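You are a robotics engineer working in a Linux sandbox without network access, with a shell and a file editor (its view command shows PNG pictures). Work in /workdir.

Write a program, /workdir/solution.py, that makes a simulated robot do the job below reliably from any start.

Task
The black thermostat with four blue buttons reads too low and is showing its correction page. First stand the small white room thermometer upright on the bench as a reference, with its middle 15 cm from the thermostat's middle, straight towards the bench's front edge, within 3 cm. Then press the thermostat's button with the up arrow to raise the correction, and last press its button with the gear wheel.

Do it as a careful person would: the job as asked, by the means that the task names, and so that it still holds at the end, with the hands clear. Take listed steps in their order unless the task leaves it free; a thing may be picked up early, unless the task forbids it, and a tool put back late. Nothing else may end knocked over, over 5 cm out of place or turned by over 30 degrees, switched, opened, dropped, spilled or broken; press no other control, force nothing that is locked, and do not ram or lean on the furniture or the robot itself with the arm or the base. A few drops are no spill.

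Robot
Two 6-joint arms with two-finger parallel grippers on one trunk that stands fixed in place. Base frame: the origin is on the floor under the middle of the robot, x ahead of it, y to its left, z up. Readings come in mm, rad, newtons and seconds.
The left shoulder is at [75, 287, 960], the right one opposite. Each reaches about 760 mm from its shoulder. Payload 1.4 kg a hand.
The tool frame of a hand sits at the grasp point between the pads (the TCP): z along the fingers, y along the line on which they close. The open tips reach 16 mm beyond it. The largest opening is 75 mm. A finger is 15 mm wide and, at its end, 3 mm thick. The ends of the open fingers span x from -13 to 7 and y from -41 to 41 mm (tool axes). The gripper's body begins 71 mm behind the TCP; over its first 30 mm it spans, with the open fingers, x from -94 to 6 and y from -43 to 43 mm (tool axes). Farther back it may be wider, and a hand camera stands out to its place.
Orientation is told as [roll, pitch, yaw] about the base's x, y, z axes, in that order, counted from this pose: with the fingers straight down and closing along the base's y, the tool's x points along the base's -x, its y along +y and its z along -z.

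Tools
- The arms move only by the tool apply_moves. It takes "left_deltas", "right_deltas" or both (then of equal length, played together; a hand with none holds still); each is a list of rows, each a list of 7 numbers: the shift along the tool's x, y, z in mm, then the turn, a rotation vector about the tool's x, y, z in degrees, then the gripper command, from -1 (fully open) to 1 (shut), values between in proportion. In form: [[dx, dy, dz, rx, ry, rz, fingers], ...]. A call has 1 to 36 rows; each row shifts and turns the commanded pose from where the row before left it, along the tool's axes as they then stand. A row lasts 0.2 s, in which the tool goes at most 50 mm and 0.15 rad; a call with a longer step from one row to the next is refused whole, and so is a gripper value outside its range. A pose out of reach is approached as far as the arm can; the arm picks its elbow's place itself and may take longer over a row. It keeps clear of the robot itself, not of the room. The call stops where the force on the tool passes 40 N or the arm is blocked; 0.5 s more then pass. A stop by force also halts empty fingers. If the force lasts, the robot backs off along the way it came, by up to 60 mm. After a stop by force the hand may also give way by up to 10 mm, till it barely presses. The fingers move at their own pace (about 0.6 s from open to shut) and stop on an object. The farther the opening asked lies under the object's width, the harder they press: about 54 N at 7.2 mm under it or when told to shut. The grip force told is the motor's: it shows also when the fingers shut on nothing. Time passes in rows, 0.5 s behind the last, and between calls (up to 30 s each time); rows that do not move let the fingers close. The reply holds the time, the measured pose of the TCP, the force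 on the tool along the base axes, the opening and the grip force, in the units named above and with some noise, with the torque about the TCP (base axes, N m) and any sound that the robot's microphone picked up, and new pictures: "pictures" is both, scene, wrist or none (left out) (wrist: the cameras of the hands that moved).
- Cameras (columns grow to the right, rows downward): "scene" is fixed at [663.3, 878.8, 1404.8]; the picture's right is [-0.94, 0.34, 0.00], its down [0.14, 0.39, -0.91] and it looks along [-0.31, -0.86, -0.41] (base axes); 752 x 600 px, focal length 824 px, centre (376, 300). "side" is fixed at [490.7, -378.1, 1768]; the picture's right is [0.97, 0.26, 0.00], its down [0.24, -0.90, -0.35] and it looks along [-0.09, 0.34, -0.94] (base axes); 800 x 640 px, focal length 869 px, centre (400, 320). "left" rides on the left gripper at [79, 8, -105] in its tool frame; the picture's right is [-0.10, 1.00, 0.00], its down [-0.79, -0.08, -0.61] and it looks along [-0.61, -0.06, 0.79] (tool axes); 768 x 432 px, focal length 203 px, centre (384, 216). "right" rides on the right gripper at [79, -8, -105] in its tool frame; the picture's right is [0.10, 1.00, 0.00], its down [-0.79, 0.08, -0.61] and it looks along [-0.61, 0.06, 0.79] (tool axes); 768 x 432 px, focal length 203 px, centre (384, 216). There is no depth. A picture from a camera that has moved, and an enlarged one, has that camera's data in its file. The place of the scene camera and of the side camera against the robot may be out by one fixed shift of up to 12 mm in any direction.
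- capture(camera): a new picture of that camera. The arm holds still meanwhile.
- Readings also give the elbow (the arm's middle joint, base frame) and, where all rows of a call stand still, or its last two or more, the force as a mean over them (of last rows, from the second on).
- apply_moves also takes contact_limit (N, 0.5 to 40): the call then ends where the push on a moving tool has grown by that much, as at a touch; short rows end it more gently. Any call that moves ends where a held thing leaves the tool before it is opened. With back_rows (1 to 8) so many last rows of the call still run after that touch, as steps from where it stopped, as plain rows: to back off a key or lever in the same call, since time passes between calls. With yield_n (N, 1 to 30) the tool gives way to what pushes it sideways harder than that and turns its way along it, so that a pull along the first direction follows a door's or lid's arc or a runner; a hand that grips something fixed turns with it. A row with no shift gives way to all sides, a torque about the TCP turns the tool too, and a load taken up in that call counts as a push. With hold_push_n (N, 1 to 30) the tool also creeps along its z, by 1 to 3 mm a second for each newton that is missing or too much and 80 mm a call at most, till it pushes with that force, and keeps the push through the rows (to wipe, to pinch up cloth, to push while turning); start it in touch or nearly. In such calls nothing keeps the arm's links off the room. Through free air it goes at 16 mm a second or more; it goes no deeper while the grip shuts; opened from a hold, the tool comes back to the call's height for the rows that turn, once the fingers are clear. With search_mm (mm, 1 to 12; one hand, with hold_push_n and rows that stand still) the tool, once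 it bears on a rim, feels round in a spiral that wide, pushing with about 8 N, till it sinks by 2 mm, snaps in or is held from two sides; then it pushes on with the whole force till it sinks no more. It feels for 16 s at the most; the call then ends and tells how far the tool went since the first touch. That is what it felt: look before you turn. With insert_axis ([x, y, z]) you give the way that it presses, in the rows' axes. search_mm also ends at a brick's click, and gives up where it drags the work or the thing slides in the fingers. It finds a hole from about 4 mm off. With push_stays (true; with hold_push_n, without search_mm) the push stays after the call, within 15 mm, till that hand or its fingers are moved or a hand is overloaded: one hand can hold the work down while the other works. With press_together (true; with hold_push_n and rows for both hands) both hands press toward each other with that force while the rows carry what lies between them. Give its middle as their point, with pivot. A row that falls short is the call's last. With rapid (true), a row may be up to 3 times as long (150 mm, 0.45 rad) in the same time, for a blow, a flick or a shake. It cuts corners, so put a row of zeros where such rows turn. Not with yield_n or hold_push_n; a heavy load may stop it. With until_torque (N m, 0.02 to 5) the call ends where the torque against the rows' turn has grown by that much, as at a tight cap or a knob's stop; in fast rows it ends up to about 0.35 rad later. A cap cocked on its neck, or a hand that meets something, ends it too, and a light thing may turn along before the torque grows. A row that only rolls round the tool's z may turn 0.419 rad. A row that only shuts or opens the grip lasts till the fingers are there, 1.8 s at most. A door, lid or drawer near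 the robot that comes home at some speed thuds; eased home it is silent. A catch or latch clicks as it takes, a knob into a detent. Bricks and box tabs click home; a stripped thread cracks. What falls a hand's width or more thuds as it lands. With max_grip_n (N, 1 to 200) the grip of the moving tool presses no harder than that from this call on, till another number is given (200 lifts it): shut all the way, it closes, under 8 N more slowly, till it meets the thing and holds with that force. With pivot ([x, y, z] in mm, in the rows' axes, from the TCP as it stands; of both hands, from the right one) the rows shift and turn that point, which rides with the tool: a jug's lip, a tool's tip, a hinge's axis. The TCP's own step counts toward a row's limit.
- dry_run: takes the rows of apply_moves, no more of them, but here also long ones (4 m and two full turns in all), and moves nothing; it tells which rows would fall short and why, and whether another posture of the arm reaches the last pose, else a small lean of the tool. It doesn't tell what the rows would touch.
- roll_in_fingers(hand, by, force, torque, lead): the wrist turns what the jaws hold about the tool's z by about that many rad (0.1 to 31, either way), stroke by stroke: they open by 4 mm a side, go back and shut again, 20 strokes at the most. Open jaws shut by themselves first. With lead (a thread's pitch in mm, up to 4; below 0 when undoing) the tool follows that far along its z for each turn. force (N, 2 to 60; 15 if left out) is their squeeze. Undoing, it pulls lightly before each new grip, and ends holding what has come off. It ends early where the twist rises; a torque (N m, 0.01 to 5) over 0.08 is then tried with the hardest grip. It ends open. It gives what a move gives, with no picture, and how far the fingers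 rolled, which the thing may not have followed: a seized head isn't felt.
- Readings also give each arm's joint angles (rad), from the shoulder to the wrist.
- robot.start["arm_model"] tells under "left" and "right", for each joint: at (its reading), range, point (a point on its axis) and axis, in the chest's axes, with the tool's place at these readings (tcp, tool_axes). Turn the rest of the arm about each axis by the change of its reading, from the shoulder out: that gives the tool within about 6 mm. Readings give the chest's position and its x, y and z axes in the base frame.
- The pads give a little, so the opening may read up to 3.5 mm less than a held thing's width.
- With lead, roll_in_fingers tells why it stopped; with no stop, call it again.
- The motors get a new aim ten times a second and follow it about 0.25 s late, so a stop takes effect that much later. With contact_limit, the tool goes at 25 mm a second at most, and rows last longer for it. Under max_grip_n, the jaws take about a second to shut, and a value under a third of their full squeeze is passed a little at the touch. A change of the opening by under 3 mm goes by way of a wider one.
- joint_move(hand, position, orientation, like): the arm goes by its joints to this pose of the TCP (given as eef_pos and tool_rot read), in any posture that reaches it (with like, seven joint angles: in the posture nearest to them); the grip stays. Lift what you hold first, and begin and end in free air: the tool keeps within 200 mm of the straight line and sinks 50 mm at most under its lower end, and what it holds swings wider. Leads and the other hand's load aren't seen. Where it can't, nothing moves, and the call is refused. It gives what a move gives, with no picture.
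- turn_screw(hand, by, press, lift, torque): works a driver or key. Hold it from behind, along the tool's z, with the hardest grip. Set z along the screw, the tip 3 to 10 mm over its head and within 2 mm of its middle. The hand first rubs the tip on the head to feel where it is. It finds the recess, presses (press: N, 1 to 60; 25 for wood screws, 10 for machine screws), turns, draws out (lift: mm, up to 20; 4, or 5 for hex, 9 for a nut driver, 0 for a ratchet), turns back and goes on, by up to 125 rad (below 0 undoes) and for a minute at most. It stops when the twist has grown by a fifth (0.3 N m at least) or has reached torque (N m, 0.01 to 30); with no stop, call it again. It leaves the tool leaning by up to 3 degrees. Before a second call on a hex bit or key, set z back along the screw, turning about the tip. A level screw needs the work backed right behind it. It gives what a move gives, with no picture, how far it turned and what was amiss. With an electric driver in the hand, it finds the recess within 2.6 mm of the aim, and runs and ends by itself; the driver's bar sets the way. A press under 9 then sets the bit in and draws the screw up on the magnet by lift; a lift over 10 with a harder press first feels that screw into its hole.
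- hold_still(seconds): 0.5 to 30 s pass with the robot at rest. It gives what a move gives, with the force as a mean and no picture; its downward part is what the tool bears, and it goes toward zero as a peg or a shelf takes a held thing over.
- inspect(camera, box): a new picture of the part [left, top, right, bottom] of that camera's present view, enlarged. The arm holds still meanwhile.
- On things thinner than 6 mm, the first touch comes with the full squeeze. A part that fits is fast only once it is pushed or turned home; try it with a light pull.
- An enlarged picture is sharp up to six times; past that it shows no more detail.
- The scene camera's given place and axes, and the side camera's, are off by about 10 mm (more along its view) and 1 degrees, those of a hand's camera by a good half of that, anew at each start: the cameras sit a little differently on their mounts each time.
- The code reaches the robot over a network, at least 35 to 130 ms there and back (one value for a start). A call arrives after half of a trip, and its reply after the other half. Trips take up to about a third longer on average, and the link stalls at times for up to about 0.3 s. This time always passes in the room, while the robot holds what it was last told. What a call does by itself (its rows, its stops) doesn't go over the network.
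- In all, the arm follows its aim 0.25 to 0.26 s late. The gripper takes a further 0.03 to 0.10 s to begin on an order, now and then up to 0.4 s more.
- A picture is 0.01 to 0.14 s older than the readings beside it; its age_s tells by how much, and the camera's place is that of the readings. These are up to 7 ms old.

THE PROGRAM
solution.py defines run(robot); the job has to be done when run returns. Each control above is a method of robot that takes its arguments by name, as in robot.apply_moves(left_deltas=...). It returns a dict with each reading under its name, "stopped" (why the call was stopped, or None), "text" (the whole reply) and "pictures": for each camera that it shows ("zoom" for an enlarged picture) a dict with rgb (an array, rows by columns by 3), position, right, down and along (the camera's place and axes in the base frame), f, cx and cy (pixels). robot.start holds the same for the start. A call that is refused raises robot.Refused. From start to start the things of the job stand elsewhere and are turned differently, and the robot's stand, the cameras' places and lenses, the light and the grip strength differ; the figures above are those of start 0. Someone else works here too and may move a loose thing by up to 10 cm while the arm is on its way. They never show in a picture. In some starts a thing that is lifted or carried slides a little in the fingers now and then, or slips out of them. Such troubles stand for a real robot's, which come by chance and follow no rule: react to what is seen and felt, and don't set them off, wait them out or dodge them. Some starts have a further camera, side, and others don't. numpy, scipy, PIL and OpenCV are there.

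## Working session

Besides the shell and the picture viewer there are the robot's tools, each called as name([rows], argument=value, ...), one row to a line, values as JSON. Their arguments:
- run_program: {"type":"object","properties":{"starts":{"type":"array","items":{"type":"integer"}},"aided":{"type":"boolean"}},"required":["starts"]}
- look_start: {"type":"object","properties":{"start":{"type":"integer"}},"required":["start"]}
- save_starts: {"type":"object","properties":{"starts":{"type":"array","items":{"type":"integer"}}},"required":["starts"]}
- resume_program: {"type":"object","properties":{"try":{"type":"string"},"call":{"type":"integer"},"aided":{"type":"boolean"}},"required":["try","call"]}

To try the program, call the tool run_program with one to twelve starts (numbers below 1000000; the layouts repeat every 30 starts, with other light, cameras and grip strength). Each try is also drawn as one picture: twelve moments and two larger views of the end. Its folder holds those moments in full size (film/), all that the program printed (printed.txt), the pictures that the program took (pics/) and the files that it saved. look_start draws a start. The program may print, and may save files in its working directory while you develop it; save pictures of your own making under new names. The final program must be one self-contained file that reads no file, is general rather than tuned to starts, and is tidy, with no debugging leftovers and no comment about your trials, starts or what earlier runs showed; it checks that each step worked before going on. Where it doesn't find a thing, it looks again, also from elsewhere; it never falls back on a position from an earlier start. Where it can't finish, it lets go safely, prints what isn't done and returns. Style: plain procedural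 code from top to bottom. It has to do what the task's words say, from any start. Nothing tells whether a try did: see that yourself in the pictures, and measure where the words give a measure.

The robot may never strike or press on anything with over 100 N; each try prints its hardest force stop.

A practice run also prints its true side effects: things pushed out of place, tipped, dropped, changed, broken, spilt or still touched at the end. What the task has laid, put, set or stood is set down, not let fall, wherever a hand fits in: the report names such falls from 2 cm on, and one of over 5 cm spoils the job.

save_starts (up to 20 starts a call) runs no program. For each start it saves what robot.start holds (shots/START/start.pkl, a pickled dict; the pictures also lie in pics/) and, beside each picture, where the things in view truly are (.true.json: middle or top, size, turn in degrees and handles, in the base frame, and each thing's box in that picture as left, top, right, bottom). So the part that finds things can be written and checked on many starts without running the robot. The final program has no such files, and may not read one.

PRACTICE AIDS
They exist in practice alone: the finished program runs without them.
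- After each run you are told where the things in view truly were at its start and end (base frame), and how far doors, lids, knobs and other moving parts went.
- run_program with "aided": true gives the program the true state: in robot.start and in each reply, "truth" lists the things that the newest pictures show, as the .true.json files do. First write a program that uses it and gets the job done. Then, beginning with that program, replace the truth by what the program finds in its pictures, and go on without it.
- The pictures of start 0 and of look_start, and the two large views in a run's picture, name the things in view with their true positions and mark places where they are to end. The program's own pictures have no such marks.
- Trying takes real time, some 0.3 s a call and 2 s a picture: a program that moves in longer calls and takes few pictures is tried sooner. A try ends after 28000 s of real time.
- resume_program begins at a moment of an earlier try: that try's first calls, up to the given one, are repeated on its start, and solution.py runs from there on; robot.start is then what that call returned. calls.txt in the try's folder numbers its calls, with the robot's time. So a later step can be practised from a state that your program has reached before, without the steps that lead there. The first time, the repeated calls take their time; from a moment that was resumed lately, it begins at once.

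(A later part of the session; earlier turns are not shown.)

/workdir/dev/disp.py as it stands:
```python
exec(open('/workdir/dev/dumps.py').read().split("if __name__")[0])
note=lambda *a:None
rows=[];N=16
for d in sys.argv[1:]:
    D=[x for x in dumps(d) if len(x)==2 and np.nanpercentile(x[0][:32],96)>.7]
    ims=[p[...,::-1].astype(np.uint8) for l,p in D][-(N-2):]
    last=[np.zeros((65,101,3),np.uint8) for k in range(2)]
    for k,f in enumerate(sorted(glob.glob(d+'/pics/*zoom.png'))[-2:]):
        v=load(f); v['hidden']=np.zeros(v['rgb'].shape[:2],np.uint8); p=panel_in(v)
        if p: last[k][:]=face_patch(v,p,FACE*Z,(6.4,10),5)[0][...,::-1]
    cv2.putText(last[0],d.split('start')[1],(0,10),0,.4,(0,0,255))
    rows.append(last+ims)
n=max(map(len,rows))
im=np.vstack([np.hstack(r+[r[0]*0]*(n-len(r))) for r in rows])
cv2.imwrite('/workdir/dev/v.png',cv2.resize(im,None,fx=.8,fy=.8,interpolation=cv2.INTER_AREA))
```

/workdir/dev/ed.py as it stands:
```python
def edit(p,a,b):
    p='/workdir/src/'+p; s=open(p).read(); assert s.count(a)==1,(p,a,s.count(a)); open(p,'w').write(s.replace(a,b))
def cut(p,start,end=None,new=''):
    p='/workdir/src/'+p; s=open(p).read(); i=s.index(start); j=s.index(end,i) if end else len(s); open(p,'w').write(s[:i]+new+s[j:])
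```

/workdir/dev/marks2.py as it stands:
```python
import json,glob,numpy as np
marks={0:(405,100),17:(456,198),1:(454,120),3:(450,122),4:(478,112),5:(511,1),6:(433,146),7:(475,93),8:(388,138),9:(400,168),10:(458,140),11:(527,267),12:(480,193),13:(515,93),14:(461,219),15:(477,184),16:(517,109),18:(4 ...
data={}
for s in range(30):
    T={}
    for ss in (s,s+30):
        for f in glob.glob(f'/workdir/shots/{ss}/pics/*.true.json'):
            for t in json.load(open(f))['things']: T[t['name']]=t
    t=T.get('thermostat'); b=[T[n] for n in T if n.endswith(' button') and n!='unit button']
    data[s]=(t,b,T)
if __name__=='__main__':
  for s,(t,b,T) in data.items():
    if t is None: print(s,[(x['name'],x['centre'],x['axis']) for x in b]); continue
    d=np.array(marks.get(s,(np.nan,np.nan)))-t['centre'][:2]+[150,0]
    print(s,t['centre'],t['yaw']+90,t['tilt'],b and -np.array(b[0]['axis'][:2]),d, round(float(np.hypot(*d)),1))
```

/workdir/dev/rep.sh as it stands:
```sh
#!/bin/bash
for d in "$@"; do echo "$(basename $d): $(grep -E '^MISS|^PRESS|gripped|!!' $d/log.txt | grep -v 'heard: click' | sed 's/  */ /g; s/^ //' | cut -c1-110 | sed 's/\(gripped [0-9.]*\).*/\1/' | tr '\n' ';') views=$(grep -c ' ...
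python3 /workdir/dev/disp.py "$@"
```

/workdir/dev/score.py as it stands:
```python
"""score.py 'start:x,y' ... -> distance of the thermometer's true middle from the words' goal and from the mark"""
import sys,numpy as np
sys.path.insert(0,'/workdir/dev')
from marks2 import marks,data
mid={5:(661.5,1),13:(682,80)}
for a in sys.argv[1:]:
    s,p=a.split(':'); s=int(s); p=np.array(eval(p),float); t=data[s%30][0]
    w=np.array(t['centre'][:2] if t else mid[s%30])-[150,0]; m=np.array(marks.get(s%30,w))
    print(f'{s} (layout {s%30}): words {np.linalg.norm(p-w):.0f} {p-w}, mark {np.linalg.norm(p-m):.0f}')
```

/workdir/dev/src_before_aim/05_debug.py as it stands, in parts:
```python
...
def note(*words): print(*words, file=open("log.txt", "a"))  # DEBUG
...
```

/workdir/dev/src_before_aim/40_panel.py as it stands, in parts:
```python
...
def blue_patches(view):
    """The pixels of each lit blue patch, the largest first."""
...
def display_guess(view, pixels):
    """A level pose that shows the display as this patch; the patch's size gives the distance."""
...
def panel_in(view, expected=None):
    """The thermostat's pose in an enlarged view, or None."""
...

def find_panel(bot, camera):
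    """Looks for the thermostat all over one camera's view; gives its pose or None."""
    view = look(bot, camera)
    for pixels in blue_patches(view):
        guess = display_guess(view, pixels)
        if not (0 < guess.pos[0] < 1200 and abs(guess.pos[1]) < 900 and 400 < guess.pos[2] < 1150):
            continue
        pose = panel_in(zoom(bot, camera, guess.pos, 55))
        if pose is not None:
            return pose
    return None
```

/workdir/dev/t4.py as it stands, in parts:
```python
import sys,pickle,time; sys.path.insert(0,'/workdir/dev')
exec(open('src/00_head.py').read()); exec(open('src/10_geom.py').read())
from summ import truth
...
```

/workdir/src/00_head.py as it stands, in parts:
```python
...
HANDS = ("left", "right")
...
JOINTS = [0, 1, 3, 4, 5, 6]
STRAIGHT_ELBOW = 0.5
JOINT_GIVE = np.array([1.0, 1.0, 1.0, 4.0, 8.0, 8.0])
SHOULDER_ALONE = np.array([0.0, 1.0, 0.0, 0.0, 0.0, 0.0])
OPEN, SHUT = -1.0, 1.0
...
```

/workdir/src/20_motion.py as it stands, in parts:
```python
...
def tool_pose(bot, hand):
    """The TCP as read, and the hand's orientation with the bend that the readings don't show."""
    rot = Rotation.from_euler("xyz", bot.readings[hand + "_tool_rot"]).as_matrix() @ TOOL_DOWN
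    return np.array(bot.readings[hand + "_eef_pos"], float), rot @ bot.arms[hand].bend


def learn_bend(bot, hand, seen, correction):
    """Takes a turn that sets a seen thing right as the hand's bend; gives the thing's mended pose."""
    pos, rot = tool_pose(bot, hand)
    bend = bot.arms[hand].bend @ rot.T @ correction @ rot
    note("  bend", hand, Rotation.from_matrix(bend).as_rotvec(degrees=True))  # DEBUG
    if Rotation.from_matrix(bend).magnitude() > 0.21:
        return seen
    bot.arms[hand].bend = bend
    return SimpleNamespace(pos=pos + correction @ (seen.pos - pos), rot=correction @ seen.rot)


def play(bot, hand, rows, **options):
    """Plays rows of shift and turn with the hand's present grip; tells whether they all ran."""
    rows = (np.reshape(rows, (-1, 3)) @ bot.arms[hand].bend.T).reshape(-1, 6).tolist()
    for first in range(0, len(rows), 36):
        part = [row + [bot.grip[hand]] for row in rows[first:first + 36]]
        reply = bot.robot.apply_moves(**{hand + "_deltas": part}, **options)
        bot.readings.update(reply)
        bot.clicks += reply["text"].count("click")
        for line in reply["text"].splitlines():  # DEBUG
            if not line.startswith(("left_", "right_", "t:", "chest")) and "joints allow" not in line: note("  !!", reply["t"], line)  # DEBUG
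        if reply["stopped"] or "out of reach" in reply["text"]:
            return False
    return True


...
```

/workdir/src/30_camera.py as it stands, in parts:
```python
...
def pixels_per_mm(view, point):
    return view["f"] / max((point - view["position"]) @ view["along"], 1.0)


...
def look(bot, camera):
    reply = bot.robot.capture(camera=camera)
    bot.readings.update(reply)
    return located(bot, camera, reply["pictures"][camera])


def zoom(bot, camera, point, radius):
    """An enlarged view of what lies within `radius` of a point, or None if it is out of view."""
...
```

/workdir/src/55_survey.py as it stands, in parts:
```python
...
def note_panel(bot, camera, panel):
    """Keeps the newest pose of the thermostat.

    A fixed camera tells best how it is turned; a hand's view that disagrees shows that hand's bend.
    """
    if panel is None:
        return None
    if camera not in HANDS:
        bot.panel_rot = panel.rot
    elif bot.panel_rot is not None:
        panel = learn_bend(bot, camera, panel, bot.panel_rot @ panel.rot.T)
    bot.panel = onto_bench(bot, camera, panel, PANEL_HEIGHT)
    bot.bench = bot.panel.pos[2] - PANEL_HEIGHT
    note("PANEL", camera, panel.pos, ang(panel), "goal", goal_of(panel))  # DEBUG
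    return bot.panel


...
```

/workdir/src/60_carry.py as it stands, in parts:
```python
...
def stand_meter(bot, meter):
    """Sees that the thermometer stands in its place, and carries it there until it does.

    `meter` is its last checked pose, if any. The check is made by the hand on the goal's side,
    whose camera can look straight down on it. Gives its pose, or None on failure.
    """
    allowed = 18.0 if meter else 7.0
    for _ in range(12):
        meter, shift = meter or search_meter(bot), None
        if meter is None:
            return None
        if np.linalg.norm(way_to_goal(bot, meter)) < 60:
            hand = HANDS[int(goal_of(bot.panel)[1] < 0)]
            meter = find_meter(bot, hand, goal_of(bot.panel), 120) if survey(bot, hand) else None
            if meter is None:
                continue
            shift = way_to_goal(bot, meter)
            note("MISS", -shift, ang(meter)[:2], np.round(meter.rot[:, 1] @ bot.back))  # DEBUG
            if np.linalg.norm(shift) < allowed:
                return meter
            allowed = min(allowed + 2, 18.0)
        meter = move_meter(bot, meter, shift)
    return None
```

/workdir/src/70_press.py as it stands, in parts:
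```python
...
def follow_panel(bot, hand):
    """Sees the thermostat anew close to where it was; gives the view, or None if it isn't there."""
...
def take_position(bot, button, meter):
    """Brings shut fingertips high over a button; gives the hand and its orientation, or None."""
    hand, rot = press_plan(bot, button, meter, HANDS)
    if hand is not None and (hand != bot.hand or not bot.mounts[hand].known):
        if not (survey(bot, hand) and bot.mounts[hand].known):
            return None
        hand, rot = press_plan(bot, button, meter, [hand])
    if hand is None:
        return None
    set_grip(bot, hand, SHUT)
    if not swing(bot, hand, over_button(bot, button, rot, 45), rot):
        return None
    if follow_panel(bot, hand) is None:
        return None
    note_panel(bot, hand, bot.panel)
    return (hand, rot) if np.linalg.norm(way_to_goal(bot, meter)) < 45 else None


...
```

```bash
cd /workdir; python3 - <<'E'
import sys; sys.path.insert(0,'dev')
from ed import *
cut('40_panel.py','def find_panel(bot, camera):',None,'''def find_panel(bot, camera):
    """Looks for the thermostat all over one camera's view, first where it was; gives its pose or None."""
    view = look(bot, camera)
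    places = [display_guess(view, pixels).pos for pixels in blue_patches(view)]
    places = [pos for pos in places if 0 < pos[0] < 1200 and abs(pos[1]) < 900 and 400 < pos[2] < 1150]
    if bot.panel is not None:
        places.sort(key=lambda pos: np.linalg.norm(pos - bot.panel.pos))
    for pos in places:
        close = zoom(bot, camera, pos, 55)
        pose = panel_in(close)
        if pose is not None and pixels_per_mm(close, pose.pos) < 0.7 * pixels_per_mm(close, pos):
            pose = panel_in(zoom(bot, camera, pose.pos, 55))
        if pose is not None:
            return pose
    return None
''')
cut('20_motion.py','def learn_bend(','def play(','''def learn_bend(bot, hand, seen, true_rot):
    """Takes the turn that sets a seen thing right as the hand's bend.

    Gives the thing's mended pose, or None if no bend of the arm could explain what was seen.
    """
    pos, rot = tool_pose(bot, hand)
    correction = true_rot @ seen.rot.T
    bend = bot.arms[hand].bend @ rot.T @ correction @ rot
    note("  bend", hand, Rotation.from_matrix(bend).as_rotvec(degrees=True))  # DEBUG
    if Rotation.from_matrix(bend).magnitude() > MOST_BEND:
        return None
    bot.arms[hand].bend = bend
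    return SimpleNamespace(pos=pos + correction @ (seen.pos - pos), rot=true_rot)


''')
edit('00_head.py','STRAIGHT_ELBOW = 0.5\n','STRAIGHT_ELBOW = 0.5\nMOST_BEND = 0.26\n')
edit('55_survey.py','''    if panel is None:
        return None
    if camera not in HANDS:
        bot.panel_rot = panel.rot
    elif bot.panel_rot is not None:
        panel = learn_bend(bot, camera, panel, bot.panel_rot @ panel.rot.T)
''','''    if panel is not None and camera in HANDS and bot.panel_rot is not None:
        panel = learn_bend(bot, camera, panel, bot.panel_rot)
    if panel is None:
        return None
    if camera not in HANDS:
        bot.panel_rot = panel.rot
''')
edit('70_press.py','''    if follow_panel(bot, hand) is None:
        return None
    note_panel(bot, hand, bot.panel)
''','''    if follow_panel(bot, hand) is None or note_panel(bot, hand, bot.panel) is None:
        return None
''')
edit('60_carry.py','''    allowed = 18.0 if meter else 7.0
''','''    allowed, look_twice = (18.0, True) if meter else (7.0, False)
''')
edit('60_carry.py','''            allowed = min(allowed + 2, 18.0)
''','''            if look_twice:
                look_twice = False
                continue
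            allowed = min(allowed + 2, 18.0)
''')
E
bash dev/build.sh
```

```text
(no output)
```

run_program(starts=[60,61,62,63,64,65,66,67])

```text
start 60: the program ran to its end; ended at 699 s after 510 calls; force stops 0; side effects: none; picture: runs/046_start60/film.png
truly, at the start (base frame, mm): room thermometer middle [506.0, -264.0, 829.0], turned 129.0 degrees; work bench top [700.0, 50.0, 800.0], turned -90.0 degrees; up arrow button middle [569.0, 125.0, 859.0], slid to -0.0 (shut 0.0, open 1.0); settings button middle [567.0, 73.0, 857.0], slid to -0.0 (shut 0.0, open 1.0); down arrow button middle [553.0, 125.0, 860.0], slid to -0.0 (shut 0.0, open 1.0); power button middle [552.0, 74.0, 857.0], slid to -0.0 (shut 0.0, open 1.0); unit button middle [511.0, -260.0, 858.0], slid to -0.0 (shut 0.0, open 2.0); heater lock ring middle [551.0, 50.0, 834.0], turned to 0.0 degrees (shut 0.0, open 360.0); heater plug middle [551.0, 39.0, 833.0], turned 126.0 degrees; thermostat middle [558.0, 102.0, 832.0], turned -92.0 degrees; sensor housing middle [600.0, 101.0, 831.0], slid to 0.0 (shut 0.0, open 0.0); sensor cap middle [614.0, 101.0, 830.0], turned -92.0 degrees; heater lead middle [600.0, 147.0, 806.0]
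truly, at the end (base frame, mm): room thermometer middle [403.0, 109.0, 829.0], turned -159.0 degrees; work bench top [700.0, 50.0, 800.0], turned -90.0 degrees; up arrow button middle [569.0, 125.0, 859.0], slid to -0.0 (shut 0.0, open 1.0); settings button middle [567.0, 73.0, 857.0], slid to -0.0 (shut 0.0, open 1.0); unit button middle [401.0, 114.0, 858.0], slid to -0.0 (shut 0.0, open 2.0); fan plug middle [616.0, -236.0, 807.0], turned 11.0 degrees; fan lock ring middle [615.0, -225.0, 808.0], turned to 360.0 degrees (shut 0.0, open 360.0)
truly, parts that move: up arrow button slides from 0 (shut) to 1 (open) mm: -0 at the start, -0 to -0 on the way, -0 at the end; settings button slides from 0 (shut) to 1 (open) mm: -0 at the start, -0 to -0 on the way, -0 at the end; down arrow button slides from 0 (shut) to 1 (open) mm: -0 at the start, -0 to -0 on the way, -0 at the end; power button slides from 0 (shut) to 1 (open) mm: -0 at the start, -0 to -0 on the way, -0 at the end; unit button slides from 0 (shut) to 2 (open) mm: -0 at the start, -0 to -0 on the way, -0 at the end; heater lock ring turns from 0 (shut) to 360 (open) degrees: 0 at the start, 0 to 0 on the way, 0 at the end; sensor housing slides from 0 (shut) to 0 (open) mm: 0 at the start, 0 to 0 on the way, 0 at the end; output socket slides from 0 (shut) to 0 (open) mm: 0 at the start, 0 to 0 on the way, 0 at the end
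Done: standing the thermometer 15 cm before the thermostat
Done: pressing the up button
Done: pressing the gear button

start 61: the program ran to its end; ended at 156 s after 145 calls; force stops 0; side effects: none; picture: runs/046_start61/film.png
truly, at the start (base frame, mm): room thermometer middle [490.0, -14.0, 829.0], turned -178.0 degrees; work bench top [700.0, 100.0, 800.0], turned -90.0 degrees; up arrow button middle [634.0, 130.0, 857.0], slid to -0.0 (shut 0.0, open 1.0); settings button middle [628.0, 79.0, 856.0], slid to -0.0 (shut 0.0, open 1.0); unit button middle [490.0, -8.0, 858.0], slid to -0.0 (shut 0.0, open 2.0); down arrow button middle [619.0, 132.0, 858.0], slid to -0.0 (shut 0.0, open 1.0); power button middle [614.0, 80.0, 857.0], slid to -0.0 (shut 0.0, open 1.0); thermostat middle [622.0, 107.0, 830.0], turned -96.0 degrees; heater lock ring middle [611.0, 56.0, 834.0], turned to 0.0 degrees (shut 0.0, open 360.0); heater plug middle [610.0, 45.0, 834.0], turned 150.0 degrees; heater lead middle [625.0, 178.0, 806.0]; sensor housing middle [664.0, 103.0, 829.0], slid to 0.0 (shut 0.0, open 0.0); sensor cap middle [677.0, 102.0, 829.0], turned -96.0 degrees
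truly, at the end (base frame, mm): room thermometer middle [464.0, 112.0, 829.0], turned 179.0 degrees; work bench top [700.0, 100.0, 800.0], turned -90.0 degrees; up arrow button middle [635.0, 129.0, 857.0], slid to -0.0 (shut 0.0, open 1.0); settings button middle [629.0, 78.0, 856.0], slid to -0.0 (shut 0.0, open 1.0); unit button middle [464.0, 118.0, 858.0], slid to -0.0 (shut 0.0, open 2.0)
truly, parts that move: up arrow button slides from 0 (shut) to 1 (open) mm: -0 at the start, -0 to 0.1 on the way, -0 at the end; settings button slides from 0 (shut) to 1 (open) mm: -0 at the start, -0 to -0 on the way, -0 at the end; unit button slides from 0 (shut) to 2 (open) mm: -0 at the start, -0 to -0 on the way, -0 at the end; down arrow button slides from 0 (shut) to 1 (open) mm: -0 at the start, -0 to -0 on the way, -0 at the end; power button slides from 0 (shut) to 1 (open) mm: -0 at the start, -0 to -0 on the way, -0 at the end; heater lock ring turns from 0 (shut) to 360 (open) degrees: 0 at the start, 0 to 0 on the way, 0 at the end; sensor housing slides from 0 (shut) to 0 (open) mm: 0 at the start, 0 to 0 on the way, 0 at the end; output socket slides from 0 (shut) to 0 (open) mm: 0 at the start, 0 to 0 on the way, -0 at the end
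Done: standing the thermometer 15 cm before the thermostat
Done: pressing the up button
Done: pressing the gear button

start 62: the program ran to its end; ended at 143 s after 131 calls; force stops 0; side effects: none; picture: runs/046_start62/film.png
truly, at the start (base frame, mm): room thermometer middle [421.0, -36.0, 829.0], turned -54.0 degrees; work bench top [750.0, 100.0, 800.0], turned -90.0 degrees; up arrow button middle [602.0, 124.0, 855.0], slid to -0.0 (shut 0.0, open 1.0); settings button middle [602.0, 72.0, 855.0], slid to -0.0 (shut 0.0, open 1.0); unit button middle [416.0, -40.0, 858.0], slid to -0.0 (shut 0.0, open 2.0); down arrow button middle [587.0, 124.0, 855.0], slid to -0.0 (shut 0.0, open 1.0); power button middle [587.0, 72.0, 855.0], slid to -0.0 (shut 0.0, open 1.0); thermostat middle [594.0, 99.0, 828.0], turned -90.0 degrees; heater lock ring middle [588.0, 47.0, 832.0], turned to 0.0 degrees (shut 0.0, open 360.0); heater plug middle [588.0, 37.0, 832.0], turned 94.0 degrees; heater lead middle [519.0, -59.0, 818.0]; sensor housing middle [636.0, 100.0, 829.0], slid to 0.0 (shut 0.0, open 0.0); sensor cap middle [649.0, 100.0, 829.0], turned -90.0 degrees
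truly, at the end (base frame, mm): room thermometer middle [443.0, 101.0, 829.0], turned -54.0 degrees; work bench top [750.0, 100.0, 800.0], turned -90.0 degrees; up arrow button middle [603.0, 124.0, 855.0], slid to -0.0 (shut 0.0, open 1.0); settings button middle [602.0, 72.0, 855.0], slid to -0.0 (shut 0.0, open 1.0); unit button middle [439.0, 98.0, 858.0], slid to -0.0 (shut 0.0, open 2.0)
truly, parts that move: up arrow button slides from 0 (shut) to 1 (open) mm: -0 at the start, -0 to -0 on the way, -0 at the end; settings button slides from 0 (shut) to 1 (open) mm: -0 at the start, -0 to -0 on the way, -0 at the end; unit button slides from 0 (shut) to 2 (open) mm: -0 at the start, -0 to -0 on the way, -0 at the end; down arrow button slides from 0 (shut) to 1 (open) mm: -0 at the start, -0 to -0 on the way, -0 at the end; power button slides from 0 (shut) to 1 (open) mm: -0 at the start, -0 to -0 on the way, -0 at the end; heater lock ring turns from 0 (shut) to 360 (open) degrees: 0 at the start, 0 to 0 on the way, 0 at the end; sensor housing slides from 0 (shut) to 0 (open) mm: 0 at the start, 0 to 0 on the way, 0 at the end; output socket slides from 0 (shut) to 0 (open) mm: -0 at the start, -0 to -0 on the way, 0 at the end
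Done: standing the thermometer 15 cm before the thermostat
Done: pressing the up button
Done: pressing the gear button

start 63: the program ran to its end; ended at 180 s after 165 calls; force stops 0; side effects: none; picture: runs/046_start63/film.png
truly, at the start (base frame, mm): room thermometer middle [470.0, -79.0, 829.0], turned -165.0 degrees; work bench top [650.0, 100.0, 800.0], turned -90.0 degrees; unit button middle [468.0, -73.0, 858.0], slid to -0.0 (shut 0.0, open 2.0); heater lead middle [584.0, 178.0, 806.0]; thermostat middle [602.0, 120.0, 828.0], turned -92.0 degrees; heater lock ring middle [595.0, 68.0, 832.0], turned to 0.0 degrees (shut 0.0, open 360.0); heater plug middle [594.0, 58.0, 832.0], turned 92.0 degrees; sensor housing middle [644.0, 119.0, 829.0], slid to 0.0 (shut 0.0, open 0.0); pencil middle [630.0, -512.0, 804.0], turned -4.0 degrees; sensor cap middle [658.0, 119.0, 829.0], turned -92.0 degrees; fan plug middle [566.0, -186.0, 807.0], turned 11.0 degrees; fan lock ring middle [565.0, -175.0, 808.0], turned to 360.0 degrees (shut 0.0, open 360.0); supply lead middle [666.0, 54.0, 807.0]
truly, at the end (base frame, mm): room thermometer middle [450.0, 125.0, 829.0], turned -145.0 degrees; work bench top [650.0, 100.0, 800.0], turned -90.0 degrees; up arrow button middle [612.0, 144.0, 855.0], slid to -0.0 (shut 0.0, open 1.0); settings button middle [610.0, 93.0, 855.0], slid to -0.0 (shut 0.0, open 1.0); unit button middle [446.0, 130.0, 858.0], slid to -0.0 (shut 0.0, open 2.0); pencil middle [630.0, -512.0, 804.0], turned -4.0 degrees; cross screwdriver middle [570.0, 700.0, 815.0], turned -78.0 degrees; warming plate middle [665.0, 460.0, 808.0], turned -90.0 degrees; fan plug middle [566.0, -186.0, 807.0], turned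 11.0 degrees; fan lock ring middle [565.0, -175.0, 808.0], turned to 360.0 degrees (shut 0.0, open 360.0)
truly, parts that move: unit button slides from 0 (shut) to 2 (open) mm: -0 at the start, -0 to -0 on the way, -0 at the end; heater lock ring turns from 0 (shut) to 360 (open) degrees: 0 at the start, 0 to 0 on the way, 0 at the end; sensor housing slides from 0 (shut) to 0 (open) mm: 0 at the start, 0 to 0 on the way, 0 at the end; fan lock ring turns from 0 (shut) to 360 (open) degrees: 360 at the start, 360 to 360 on the way, 360 at the end; up arrow button slides from 0 (shut) to 1 (open) mm: -0 at the start, -0 to -0 on the way, -0 at the end; settings button slides from 0 (shut) to 1 (open) mm: -0 at the start, -0 to -0 on the way, -0 at the end; down arrow button slides from 0 (shut) to 1 (open) mm: -0 at the start, -0 to -0 on the way, -0 at the end; power button slides from 0 (shut) to 1 (open) mm: -0 at the start, -0 to -0 on the way, -0 at the end
Done: standing the thermometer 15 cm before the thermostat
Done: pressing the up button
Done: pressing the gear button

start 64: the program ran to its end; ended at 160 s after 134 calls; force stops 0; side effects: none; picture: runs/046_start64/film.png
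truly, at the start (base frame, mm): room thermometer middle [542.0, -119.0, 829.0], turned 37.0 degrees; work bench top [700.0, 50.0, 800.0], turned -90.0 degrees; up arrow button middle [661.0, 124.0, 855.0], slid to -0.0 (shut 0.0, open 1.0); settings button middle [653.0, 74.0, 855.0], slid to -0.0 (shut 0.0, open 1.0); power button middle [638.0, 76.0, 855.0], slid to -0.0 (shut 0.0, open 1.0); down arrow button middle [646.0, 127.0, 855.0], slid to -0.0 (shut 0.0, open 1.0); heater lead middle [623.0, 138.0, 807.0]; heater lock ring middle [635.0, 51.0, 832.0], turned to 0.0 degrees (shut 0.0, open 360.0); heater plug middle [633.0, 41.0, 832.0], turned 94.0 degrees; thermostat middle [649.0, 101.0, 828.0], turned -99.0 degrees; unit button middle [546.0, -124.0, 858.0], slid to -0.0 (shut 0.0, open 2.0); sensor housing middle [690.0, 95.0, 829.0], slid to 0.0 (shut 0.0, open 0.0)
truly, at the end (base frame, mm): room thermometer middle [487.0, 113.0, 829.0], turned 37.0 degrees; work bench top [700.0, 50.0, 800.0], turned -90.0 degrees; up arrow button middle [662.0, 124.0, 855.0], slid to -0.0 (shut 0.0, open 1.0); settings button middle [653.0, 74.0, 855.0], slid to -0.0 (shut 0.0, open 1.0); unit button middle [491.0, 108.0, 858.0], slid to -0.0 (shut 0.0, open 2.0)
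truly, parts that move: up arrow button slides from 0 (shut) to 1 (open) mm: -0 at the start, -0 to -0 on the way, -0 at the end; settings button slides from 0 (shut) to 1 (open) mm: -0 at the start, -0 to -0 on the way, -0 at the end; power button slides from 0 (shut) to 1 (open) mm: -0 at the start, -0 to -0 on the way, -0 at the end; down arrow button slides from 0 (shut) to 1 (open) mm: -0 at the start, -0 to -0 on the way, -0 at the end; heater lock ring turns from 0 (shut) to 360 (open) degrees: 0 at the start, 0 to 0 on the way, 0 at the end; unit button slides from 0 (shut) to 2 (open) mm: -0 at the start, -0 to -0 on the way, -0 at the end; sensor housing slides from 0 (shut) to 0 (open) mm: 0 at the start, 0 to 0 on the way, 0 at the end; output socket slides from 0 (shut) to 0 (open) mm: 0 at the start, 0 to 0 on the way, 0 at the end
Done: standing the thermometer 15 cm before the thermostat
Done: pressing the up button
Done: pressing the gear button

start 65: the program ran to its end; ended at 180 s after 154 calls; force stops 0; side effects: none; picture: runs/046_start65/film.png
truly, at the start (base frame, mm): room thermometer middle [567.0, -221.0, 829.0], turned -41.0 degrees; work bench top [750.0, 100.0, 800.0], turned -90.0 degrees; up arrow button middle [669.0, 26.0, 855.0], slid to -0.0 (shut 0.0, open 1.0); settings button middle [669.0, -26.0, 855.0], slid to -0.0 (shut 0.0, open 1.0); down arrow button middle [654.0, 26.0, 855.0], slid to -0.0 (shut 0.0, open 1.0); power button middle [654.0, -26.0, 855.0], slid to -0.0 (shut 0.0, open 1.0); unit button middle [563.0, -225.0, 858.0], slid to -0.0 (shut 0.0, open 2.0); thermostat middle [661.0, 1.0, 828.0], turned -90.0 degrees; heater lock ring middle [655.0, -51.0, 832.0], turned to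 0.0 degrees (shut 0.0, open 360.0)
truly, at the end (base frame, mm): room thermometer middle [509.0, 8.0, 829.0], turned -1.0 degrees; work bench top [750.0, 100.0, 800.0], turned -90.0 degrees; up arrow button middle [669.0, 26.0, 855.0], slid to -0.0 (shut 0.0, open 1.0); settings button middle [669.0, -26.0, 855.0], slid to -0.0 (shut 0.0, open 1.0)
truly, parts that move: up arrow button slides from 0 (shut) to 1 (open) mm: -0 at the start, -0 to -0 on the way, -0 at the end; settings button slides from 0 (shut) to 1 (open) mm: -0 at the start, -0 to -0 on the way, -0 at the end; down arrow button slides from 0 (shut) to 1 (open) mm: -0 at the start, -0 to -0 on the way, -0 at the end; power button slides from 0 (shut) to 1 (open) mm: -0 at the start, -0 to -0 on the way, -0 at the end; unit button slides from 0 (shut) to 2 (open) mm: -0 at the start, -0 to -0 on the way, -0 at the end; heater lock ring turns from 0 (shut) to 360 (open) degrees: 0 at the start, 0 to 0 on the way, 0 at the end; output socket slides from 0 (shut) to 0 (open) mm: 0 at the start, 0 to 0 on the way, -0 at the end; fan lock ring turns from 0 (shut) to 360 (open) degrees: 360 at the start, 360 to 360 on the way, 360 at the end
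Done: standing the thermometer 15 cm before the thermostat
Done: pressing the up button
Done: pressing the gear button

start 66: the program ran to its end; ended at 252 s after 210 calls; force stops 0; side effects: none; picture: runs/046_start66/film.png
truly, at the start (base frame, mm): room thermometer middle [525.0, -162.0, 829.0], turned -155.0 degrees; work bench top [700.0, 150.0, 800.0], turned -90.0 degrees; up arrow button middle [619.0, 159.0, 858.0], slid to -0.0 (shut 0.0, open 1.0); settings button middle [615.0, 108.0, 857.0], slid to -0.0 (shut 0.0, open 1.0); power button middle [600.0, 109.0, 857.0], slid to -0.0 (shut 0.0, open 1.0); down arrow button middle [604.0, 160.0, 858.0], slid to -0.0 (shut 0.0, open 1.0); heater lock ring middle [598.0, 84.0, 834.0], turned to 0.0 degrees (shut 0.0, open 360.0); heater plug middle [597.0, 74.0, 834.0], turned 151.0 degrees; thermostat middle [608.0, 136.0, 831.0], turned -94.0 degrees; heater lead middle [627.0, 224.0, 806.0]; sensor housing middle [650.0, 133.0, 829.0], slid to 0.0 (shut 0.0, open 0.0); unit button middle [523.0, -156.0, 858.0], slid to -0.0 (shut 0.0, open 2.0); sensor cap middle [663.0, 132.0, 829.0], turned -94.0 degrees; pencil middle [680.0, -462.0, 804.0], turned -4.0 degrees
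truly, at the end (base frame, mm): room thermometer middle [445.0, 143.0, 829.0], turned -136.0 degrees; work bench top [700.0, 150.0, 800.0], turned -90.0 degrees; up arrow button middle [620.0, 159.0, 857.0], slid to -0.0 (shut 0.0, open 1.0); settings button middle [616.0, 108.0, 857.0], slid to -0.0 (shut 0.0, open 1.0); unit button middle [441.0, 148.0, 858.0], slid to -0.0 (shut 0.0, open 2.0); pencil middle [680.0, -462.0, 804.0], turned -4.0 degrees
truly, parts that move: up arrow button slides from 0 (shut) to 1 (open) mm: -0 at the start, -0 to 0.4 on the way, -0 at the end; settings button slides from 0 (shut) to 1 (open) mm: -0 at the start, -0 to -0 on the way, -0 at the end; power button slides from 0 (shut) to 1 (open) mm: -0 at the start, -0 to -0 on the way, -0 at the end; down arrow button slides from 0 (shut) to 1 (open) mm: -0 at the start, -0 to -0 on the way, -0 at the end; heater lock ring turns from 0 (shut) to 360 (open) degrees: 0 at the start, 0 to 0 on the way, 0 at the end; sensor housing slides from 0 (shut) to 0 (open) mm: 0 at the start, 0 to 0 on the way, 0 at the end; unit button slides from 0 (shut) to 2 (open) mm: -0 at the start, -0 to -0 on the way, -0 at the end; output socket slides from 0 (shut) to 0 (open) mm: 0 at the start, 0 to 0 on the way, 0 at the end
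Done: standing the thermometer 15 cm before the thermostat
Done: pressing the up button
Done: pressing the gear button

start 67: the program ran to its end; ended at 177 s after 175 calls; force stops 0; side effects: none; picture: runs/046_start67/film.png
truly, at the start (base frame, mm): room thermometer middle [527.0, -103.0, 829.0], turned -29.0 degrees; work bench top [700.0, 50.0, 800.0], turned -90.0 degrees; up arrow button middle [661.0, 104.0, 855.0], slid to -0.0 (shut 0.0, open 1.0); settings button middle [654.0, 53.0, 855.0], slid to -0.0 (shut 0.0, open 1.0); unit button middle [524.0, -108.0, 858.0], slid to -0.0 (shut 0.0, open 2.0); down arrow button middle [646.0, 106.0, 855.0], slid to -0.0 (shut 0.0, open 1.0); heater lead middle [629.0, 131.0, 806.0]; power button middle [639.0, 55.0, 855.0], slid to -0.0 (shut 0.0, open 1.0); thermostat middle [649.0, 81.0, 828.0], turned -98.0 degrees; heater lock ring middle [636.0, 30.0, 832.0], turned to 0.0 degrees (shut 0.0, open 360.0); heater plug middle [635.0, 20.0, 832.0], turned 90.0 degrees; fan lock ring middle [615.0, -225.0, 808.0], turned to 360.0 degrees (shut 0.0, open 360.0); fan plug middle [616.0, -236.0, 807.0], turned 11.0 degrees
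truly, at the end (base frame, mm): room thermometer middle [486.0, 98.0, 829.0], turned 32.0 degrees; work bench top [700.0, 50.0, 800.0], turned -90.0 degrees; up arrow button middle [661.0, 104.0, 855.0], slid to -0.0 (shut 0.0, open 1.0); settings button middle [654.0, 53.0, 855.0], slid to -0.0 (shut 0.0, open 1.0); unit button middle [489.0, 93.0, 858.0], slid to -0.0 (shut 0.0, open 2.0); cross screwdriver middle [620.0, 650.0, 815.0], turned -78.0 degrees
truly, parts that move: up arrow button slides from 0 (shut) to 1 (open) mm: -0 at the start, -0 to -0 on the way, -0 at the end; settings button slides from 0 (shut) to 1 (open) mm: -0 at the start, -0 to -0 on the way, -0 at the end; unit button slides from 0 (shut) to 2 (open) mm: -0 at the start, -0 to -0 on the way, -0 at the end; down arrow button slides from 0 (shut) to 1 (open) mm: -0 at the start, -0 to -0 on the way, -0 at the end; power button slides from 0 (shut) to 1 (open) mm: -0 at the start, -0 to -0 on the way, -0 at the end; heater lock ring turns from 0 (shut) to 360 (open) degrees: 0 at the start, 0 to 0 on the way, 0 at the end; fan lock ring turns from 0 (shut) to 360 (open) degrees: 360 at the start, 360 to 360 on the way, 360 at the end; output socket slides from 0 (shut) to 0 (open) mm: 0 at the start, 0 to 0 on the way, 0 at the end
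Done: standing the thermometer 15 cm before the thermostat
Done: pressing the up button
Done: pressing the gear button
```

```bash
cd /workdir; bash dev/rep.sh runs/046_*; python3 dev/score.py 0:403,109 1:464,112 2:443,101 3:450,125 4:487,113 5:509,8 6:445,143 7:486,98
```

```text
046_start60: gripped 21.8;MISS [12.15 3.32 -0. ] [0. 0.] -1.0;gripped 21.6;MISS [ 0.48 -2.17 -0. ] [0. 0.] -1.0;PRESS up 1 True;MISS [ 0.82 -1.84 -0. ] [0. 0.] -1.0;PRESS gear 1 True;MISS [ 0.44 -1.47 -0. ] [0. 0.] -1.0; views=32 off=21 seen=1.0
046_start61: gripped 21.7;MISS [-0.27 -1.85 -0. ] [0. 0.] -1.0;PRESS up 1 True;MISS [ 2.57 -1.46 -0. ] [0. 0.] -1.0;PRESS gear 1 True;MISS [ 2.53 -1.55 -0. ] [0. 0.] -1.0; views=5 off=24 seen=1.0
046_start62: gripped 21.6;MISS [-0.26 1.5 0. ] [0. 0.] -1.0;PRESS up 1 True;MISS [-3.11 -0.81 0. ] [0. 0.] -1.0;PRESS gear 1 True;MISS [-3.45 -1.4 0. ] [0. 0.] -1.0; views=5 off=16 seen=1.0
046_start63: gripped 21.6;MISS [-0. 1.99 -0. ] [0. 0.] -1.0;PRESS up 1 True;MISS [ 0.16 1.95 -0. ] [0. 0.] -1.0;PRESS gear 1 True;MISS [-0.24 2.01 -0. ] [0. 0.] -1.0; views=5 off=30 seen=1.0
046_start64: gripped 21.6;MISS [0.1 3.29 0. ] [0. 0.] 1.0;PRESS up 1 True;MISS [-0.45 3.23 0. ] [0. 0.] 1.0;PRESS gear 1 True;MISS [-0.44 3.2 0. ] [0. 0.] 1.0; views=5 off=17 seen=1.0
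046_start65: gripped 21.4;MISS [1.01 5.54 0. ] [0. 0.] 1.0;PRESS up 1 True;MISS [0.93 5.37 0. ] [0. 0.] 1.0;PRESS gear 1 True;MISS [1.08 5.59 0. ] [0. 0.] 1.0; views=5 off=28 seen=1.0
046_start66: gripped 21.8;MISS [ 9.24 -0.16 0. ] [0. 0.] -1.0;gripped 21.8;MISS [-2.54 2.25 0. ] [0. 0.] -1.0;PRESS up 1 True;MISS [-2.55 2.73 0. ] [0. 0.] -1.0;PRESS gear 1 True;MISS [-3.02 3.1 0. ] [0. 0.] -1.0; views=6 off=33 seen=1.0
046_start67: gripped 21.6;MISS [-4.29 5.41 -0. ] [0. 0.] 1.0;PRESS up 1 True;MISS [-4.32 5.56 -0. ] [0. 0.] 1.0;PRESS gear 1 True;MISS [-4.24 5.43 -0. ] [0. 0.] 1.0; views=5 off=33 seen=1.0
0 (layout 0): words 9 [-5.  8.], mark 9
1 (layout 1): words 9 [-8.  5.], mark 13
2 (layout 2): words 2 [-1.  2.], mark 2
3 (layout 3): words 5 [-2.  5.], mark 3
4 (layout 4): words 17 [-12.  12.], mark 9
5 (layout 5): words 7 [-2.5  7. ], mark 7
6 (layout 6): words 15 [-13.   7.], mark 12
7 (layout 7): words 21 [-13.  17.], mark 12
```

View /workdir/dev/v.png

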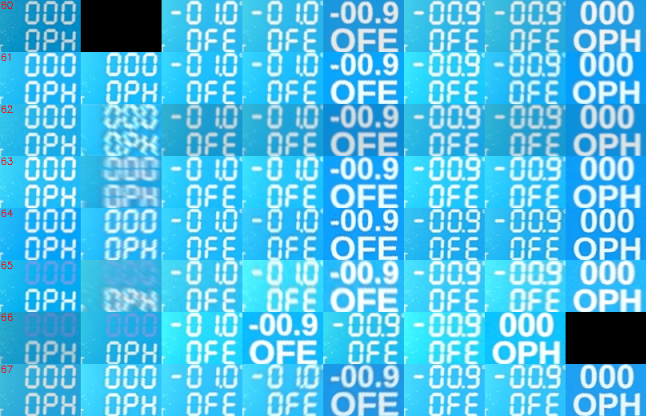

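```bash
cd /workdir; grep -vE '^   (down|off)|^  way' runs/046_start60/log.txt | cut -c1-130 | head -120
```

```text
  panel 0.77
PANEL side [569.82  87.98 856.9 ] [ 2.88  2.25 -1.34] goal [411.07  99.29 799.9 ]
  meter 1.0 0.82 [ 529.51 -269.52  773.97] [  0.55   0.45 129.69]
  BACK [-0.77 -0.64  0.01]
  carry left -inf [   0.  -40. -160.] -1.0 8.0
  carry right 1.31 [ 0. 30. 80.] 0.35 26.0
  offset right [-1.68  4.11 -3.  ] 0.14
  offset right [-1.76  4.11 -3.05] 0.22
  view right 1.0 [ 0.62  0.35 -0.71] 0.29 [400.44  64.1  976.44]
  panel 0.76
PANEL side [569.78  87.95 856.9 ] [ 2.89  2.2  -1.34] goal [411.2   99.29 799.9 ]
  panel 0.98
  bend right [-0.85  0.54  4.56]
PANEL right [569.08 103.27 866.49] [ 2.89  2.2  -1.34] goal [410.51 114.62 809.49]
  view right 1.0 [ 0.28  0.24 -0.93] 0.32 [ 504.24 -252.67  954.28]
  meter 1.0 0.71 [ 513.95 -263.17  797.35] [  6.62   1.86 129.79]
  BACK [-0.77 -0.63  0.12]
  carry left -inf [   0.  -40. -160.] -1.0 8.0
  carry right 1.73 [  0.  30. 100.] 0.34 26.0
  meter 1.0 0.92 [ 513.01 -262.03  803.04] [  0.27   1.62 130.39]
  round 0.55 [-26.81   5.54 -91.68] [-0.03 -1.36  0.1 ]
  meter 0.98 0.92 [ 512.2  -263.96  802.39] [  0.61   1.8  130.11]
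  round 0 [-16.67   0.96 -55.75] [ 0.17 -0.29 -0.23]
  meter 0.9 0.64 [ 488.5  -265.35  813.29] [  1.1   -8.01 132.01]
  round 0 [ 5.27 17.82  7.61] [0.2  0.24 1.87]
  meter 0.88 0.67 [ 506.21 -256.09  830.04] [  1.25  -2.99 136.13]
  round 0 [ -1.48 -19.77  17.45] [-0.22 -0.08  3.75]
  meter 0.83 0.62 [ 512.71 -259.59  804.14] [ -1.9    3.33 132.59]
  round None [ -0.96   0.6  -25.49] [-0.07 -0.05 -3.63]
  meter 0.58 0.4 [909.66 126.84 819.08] [ -0.18   0.25 114.99]
  meter 0.38 0.28 [888.26 119.12 818.79] [ -0.53  -0.7  151.63]
  meter 0.31 0.24 [637.2   88.27 800.23] [ 2.9  -1.37 -2.65]
  meter 0.39 0.29 [921.97 152.97 805.26] [-0.32 -1.73  6.72]
  meter 0.95 0.85 [ 499.75 -230.95  786.8 ] [ -1.6   -0.94 128.02]
  BACK [-0.79 -0.62 -0.03]
  carry left 0.76 [ 0. 50.  0.] 0.32 14.0
  carry right 1.57 [ 0. 30. 80.] 0.29 26.0
  view right 1.0 [ 0.38  0.57 -0.72] 0.32 [406.99  63.45 984.58]
  panel 0.75
PANEL side [566.63  85.27 866.49] [ 2.9   2.2  -1.33] goal [408.08  96.62 809.49]
  panel 0.93
  bend right [-1.22 -0.15  4.75]
PANEL right [566.33 109.37 867.86] [ 2.9   2.2  -1.33] goal [407.77 120.73 810.86]
  view right 1.0 [ 0.15  0.18 -0.97] 0.32 [ 450.85 -135.11  974.6 ]
  meter 0.37 0.26 [ 569.69 -135.63  805.96] [ -1.22  -0.89 112.64]
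  meter 0.37 0.27 [ 528.87 -126.44  843.68] [ -0.59   0.25 132.13]
  meter 0.36 0.28 [561.09 -88.05 813.47] [  0.59   0.62 133.63]
  meter 0.37 0.28 [542.54 -72.7  808.41] [  1.53   5.07 144.94]
  view right 1.0 [ 0.55  0.16 -0.82] 0.32 [ 397.76 -198.02 1036.39]
  meter 0.98 0.91 [ 520.01 -263.44  800.37] [  0.07   0.66 129.89]
  BACK [-0.77 -0.64  0.  ]
  carry left -inf [   0.  -40. -160.] -1.0 8.0
  carry right 1.63 [  0.  30. 100.] 0.32 26.0
  meter 1.0 0.91 [ 514.79 -266.    802.54] [ -0.07   2.35 129.93]
  round 0.55 [ -26.      3.09 -108.61] [-0.51  0.25  0.12]
  meter 1.0 0.91 [ 513.64 -264.56  802.38] [  0.22   2.69 130.07]
  round 0 [-12.62  -0.96 -57.88] [ 0.08 -0.01  0.26]
  meter 0.9 0.65 [ 490.49 -264.71  813.33] [ -0.49  -7.29 134.06]
  round 0 [ 6.72 17.79  9.76] [ 0.18 -0.26  3.87]
  meter 0.74 0.65 [ 513.15 -263.56  802.81] [  0.06   3.16 130.17]
  meter 0.63 0.42 [906.76 124.79 822.51] [  0.31   0.61 113.25]
  meter 0.38 0.26 [899.94 122.87 805.33] [ -0.66  -0.6  153.91]
  meter 0.31 0.26 [637.4   86.6  799.32] [ 2.11 -1.53 -1.4 ]
  meter 0.32 0.24 [504.13  -9.89 807.35] [  0.61  -0.06 129.5 ]
  meter 0.52 0.35 [900.85 146.02 836.71] [0.42 2.06 7.38]
  meter 0.95 0.85 [ 498.88 -229.42  787.39] [ -1.32  -1.04 128.03]
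  BACK [-0.79 -0.62 -0.02]
  carry left 0.82 [ 0. 50.  0.] 0.33 14.0
  carry right 1.46 [ 0. 30. 80.] 0.26 26.0
  view right 1.0 [ 0.38  0.58 -0.72] 0.3 [404.76  68.95 985.95]
  panel 0.75
PANEL side [566.19  84.89 867.86] [ 2.88  2.2  -1.33] goal [407.61  96.2  810.86]
  panel 0.98
  bend right [-1.3  -0.11  4.62]
PANEL right [566.86 108.54 868.62] [ 2.88  2.2  -1.33] goal [408.29 119.85 811.62]
  view right 1.0 [ 0.14  0.18 -0.97] 0.32 [ 449.11 -131.91  975.96]
  meter 0.55 0.4 [553.85 -95.17 816.25] [ -1.42 -11.84 105.91]
  meter 0.38 0.26 [ 567.07 -134.71  807.57] [ -0.45  -1.73 112.29]
  meter 0.39 0.27 [550.45 -62.82 789.76] [  1.95   4.23 150.71]
  meter 0.29 0.2 [491.9  -45.38 818.14] [ -0.43  -1.58 139.5 ]
  view right 1.0 [ 0.55  0.16 -0.82] 0.32 [ 396.55 -195.27 1037.75]
  meter 0.97 0.91 [ 520.5  -262.9   800.02] [  0.06   0.59 130.04]
  BACK [-0.77 -0.64  0.  ]
  carry left -inf [   0.  -40. -160.] -1.0 8.0
  carry right 1.63 [  0.  30. 100.] 0.32 26.0
  meter 1.0 0.91 [ 514.96 -265.54  802.68] [ -0.11   2.18 130.18]
  round 0.55 [ -28.25    3.77 -109.66] [-0.37  0.05  0.02]
  meter 0.99 0.91 [ 513.45 -263.56  802.71] [  0.21   2.49 130.37]
  round 0 [-12.27  -1.62 -55.15] [ 0.12 -0.59  0.16]
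  meter 0.82 0.64 [ 536.4  -251.16  821.13] [ -3.87  -1.73 135.54]
  round 0 [-12.97 -20.2   18.47] [0.   0.08 4.96]
  meter 0.92 0.82 [ 512.6  -262.68  801.83] [ -0.06   2.08 129.98]
  round 0 [ 10.76  19.69 -16.2 ] [-0.04 -0.27 -5.19]
  meter 0.91 0.64 [ 491.9  -264.    812.99] [ -1.49  -5.91 135.67]
  round None [ 4.9  17.86 10.46] [-0.27 -0.45  5.22]
  meter 0.55 0.38 [908.4  129.83 818.98] [ -0.39  -1.33 116.11]
  meter 0.38 0.27 [889.22 118.3  820.14] [ -0.66  -1.05 153.63]
  meter 0.46 0.36 [ 327.97 -278.73  800.56] [-0.43 -1.82  5.4 ]
  meter 0.33 0.26 [ 343.77 -325.9   804.71] [ 0.79  2.13 70.94]
  meter 0.3 0.24 [638.16  90.75 792.55] [ 2.05 -0.13 -4.09]
  meter 0.92 0.84 [ 499.92 -232.02  786.5 ] [ -1.34  -0.83 128.12]
  BACK [-0.79 -0.62 -0.02]
  carry left 0.84 [ 0. 50.  0.] 0.34 14.0
  carry right 1.43 [ 0. 30. 80.] 0.25 26.0
  view right 1.0 [ 0.38  0.58 -0.72] 0.3 [405.2   68.18 986.71]
  panel 0.75
PANEL side [565.94  84.67 868.62] [ 2.9   2.18 -1.33] goal [407.42  96.05 811.62]
  panel 0.97
  bend right [-1.24 -0.19  4.57]
PANEL right [567.62 108.26 867.78] [ 2.9   2.18 -1.33] goal [409.1  119.64 810.78]
  view right 1.0 [ 0.14  0.18 -0.97] 0.31 [ 448.17 -130.54  976.73]
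  meter 0.36 0.27 [ 568.1  -133.6   805.61] [ -0.75  -1.3  112.44]
  meter 0.34 0.23 [553.92 -58.04 776.42] [ -3.15   0.17 -20.47]
  meter 0.31 0.24 [557.17 -93.62 808.47] [  1.69   0.97 168.73]
  meter 0.3 0.21 [489.67 -62.03 832.5 ] [  1.4   -2.28 141.69]
  view right 1.0 [ 0.55  0.17 -0.82] 0.31 [ 395.85 -194.09 1038.52]
  meter 0.98 0.92 [ 520.53 -263.02  800.2 ] [  0.22   0.69 130.1 ]
  BACK [-0.76 -0.64  0.  ]
  carry left -inf [   0.  -40. -160.] -1.0 8.0
  carry right 1.62 [  0.  30. 100.] 0.32 26.0
```

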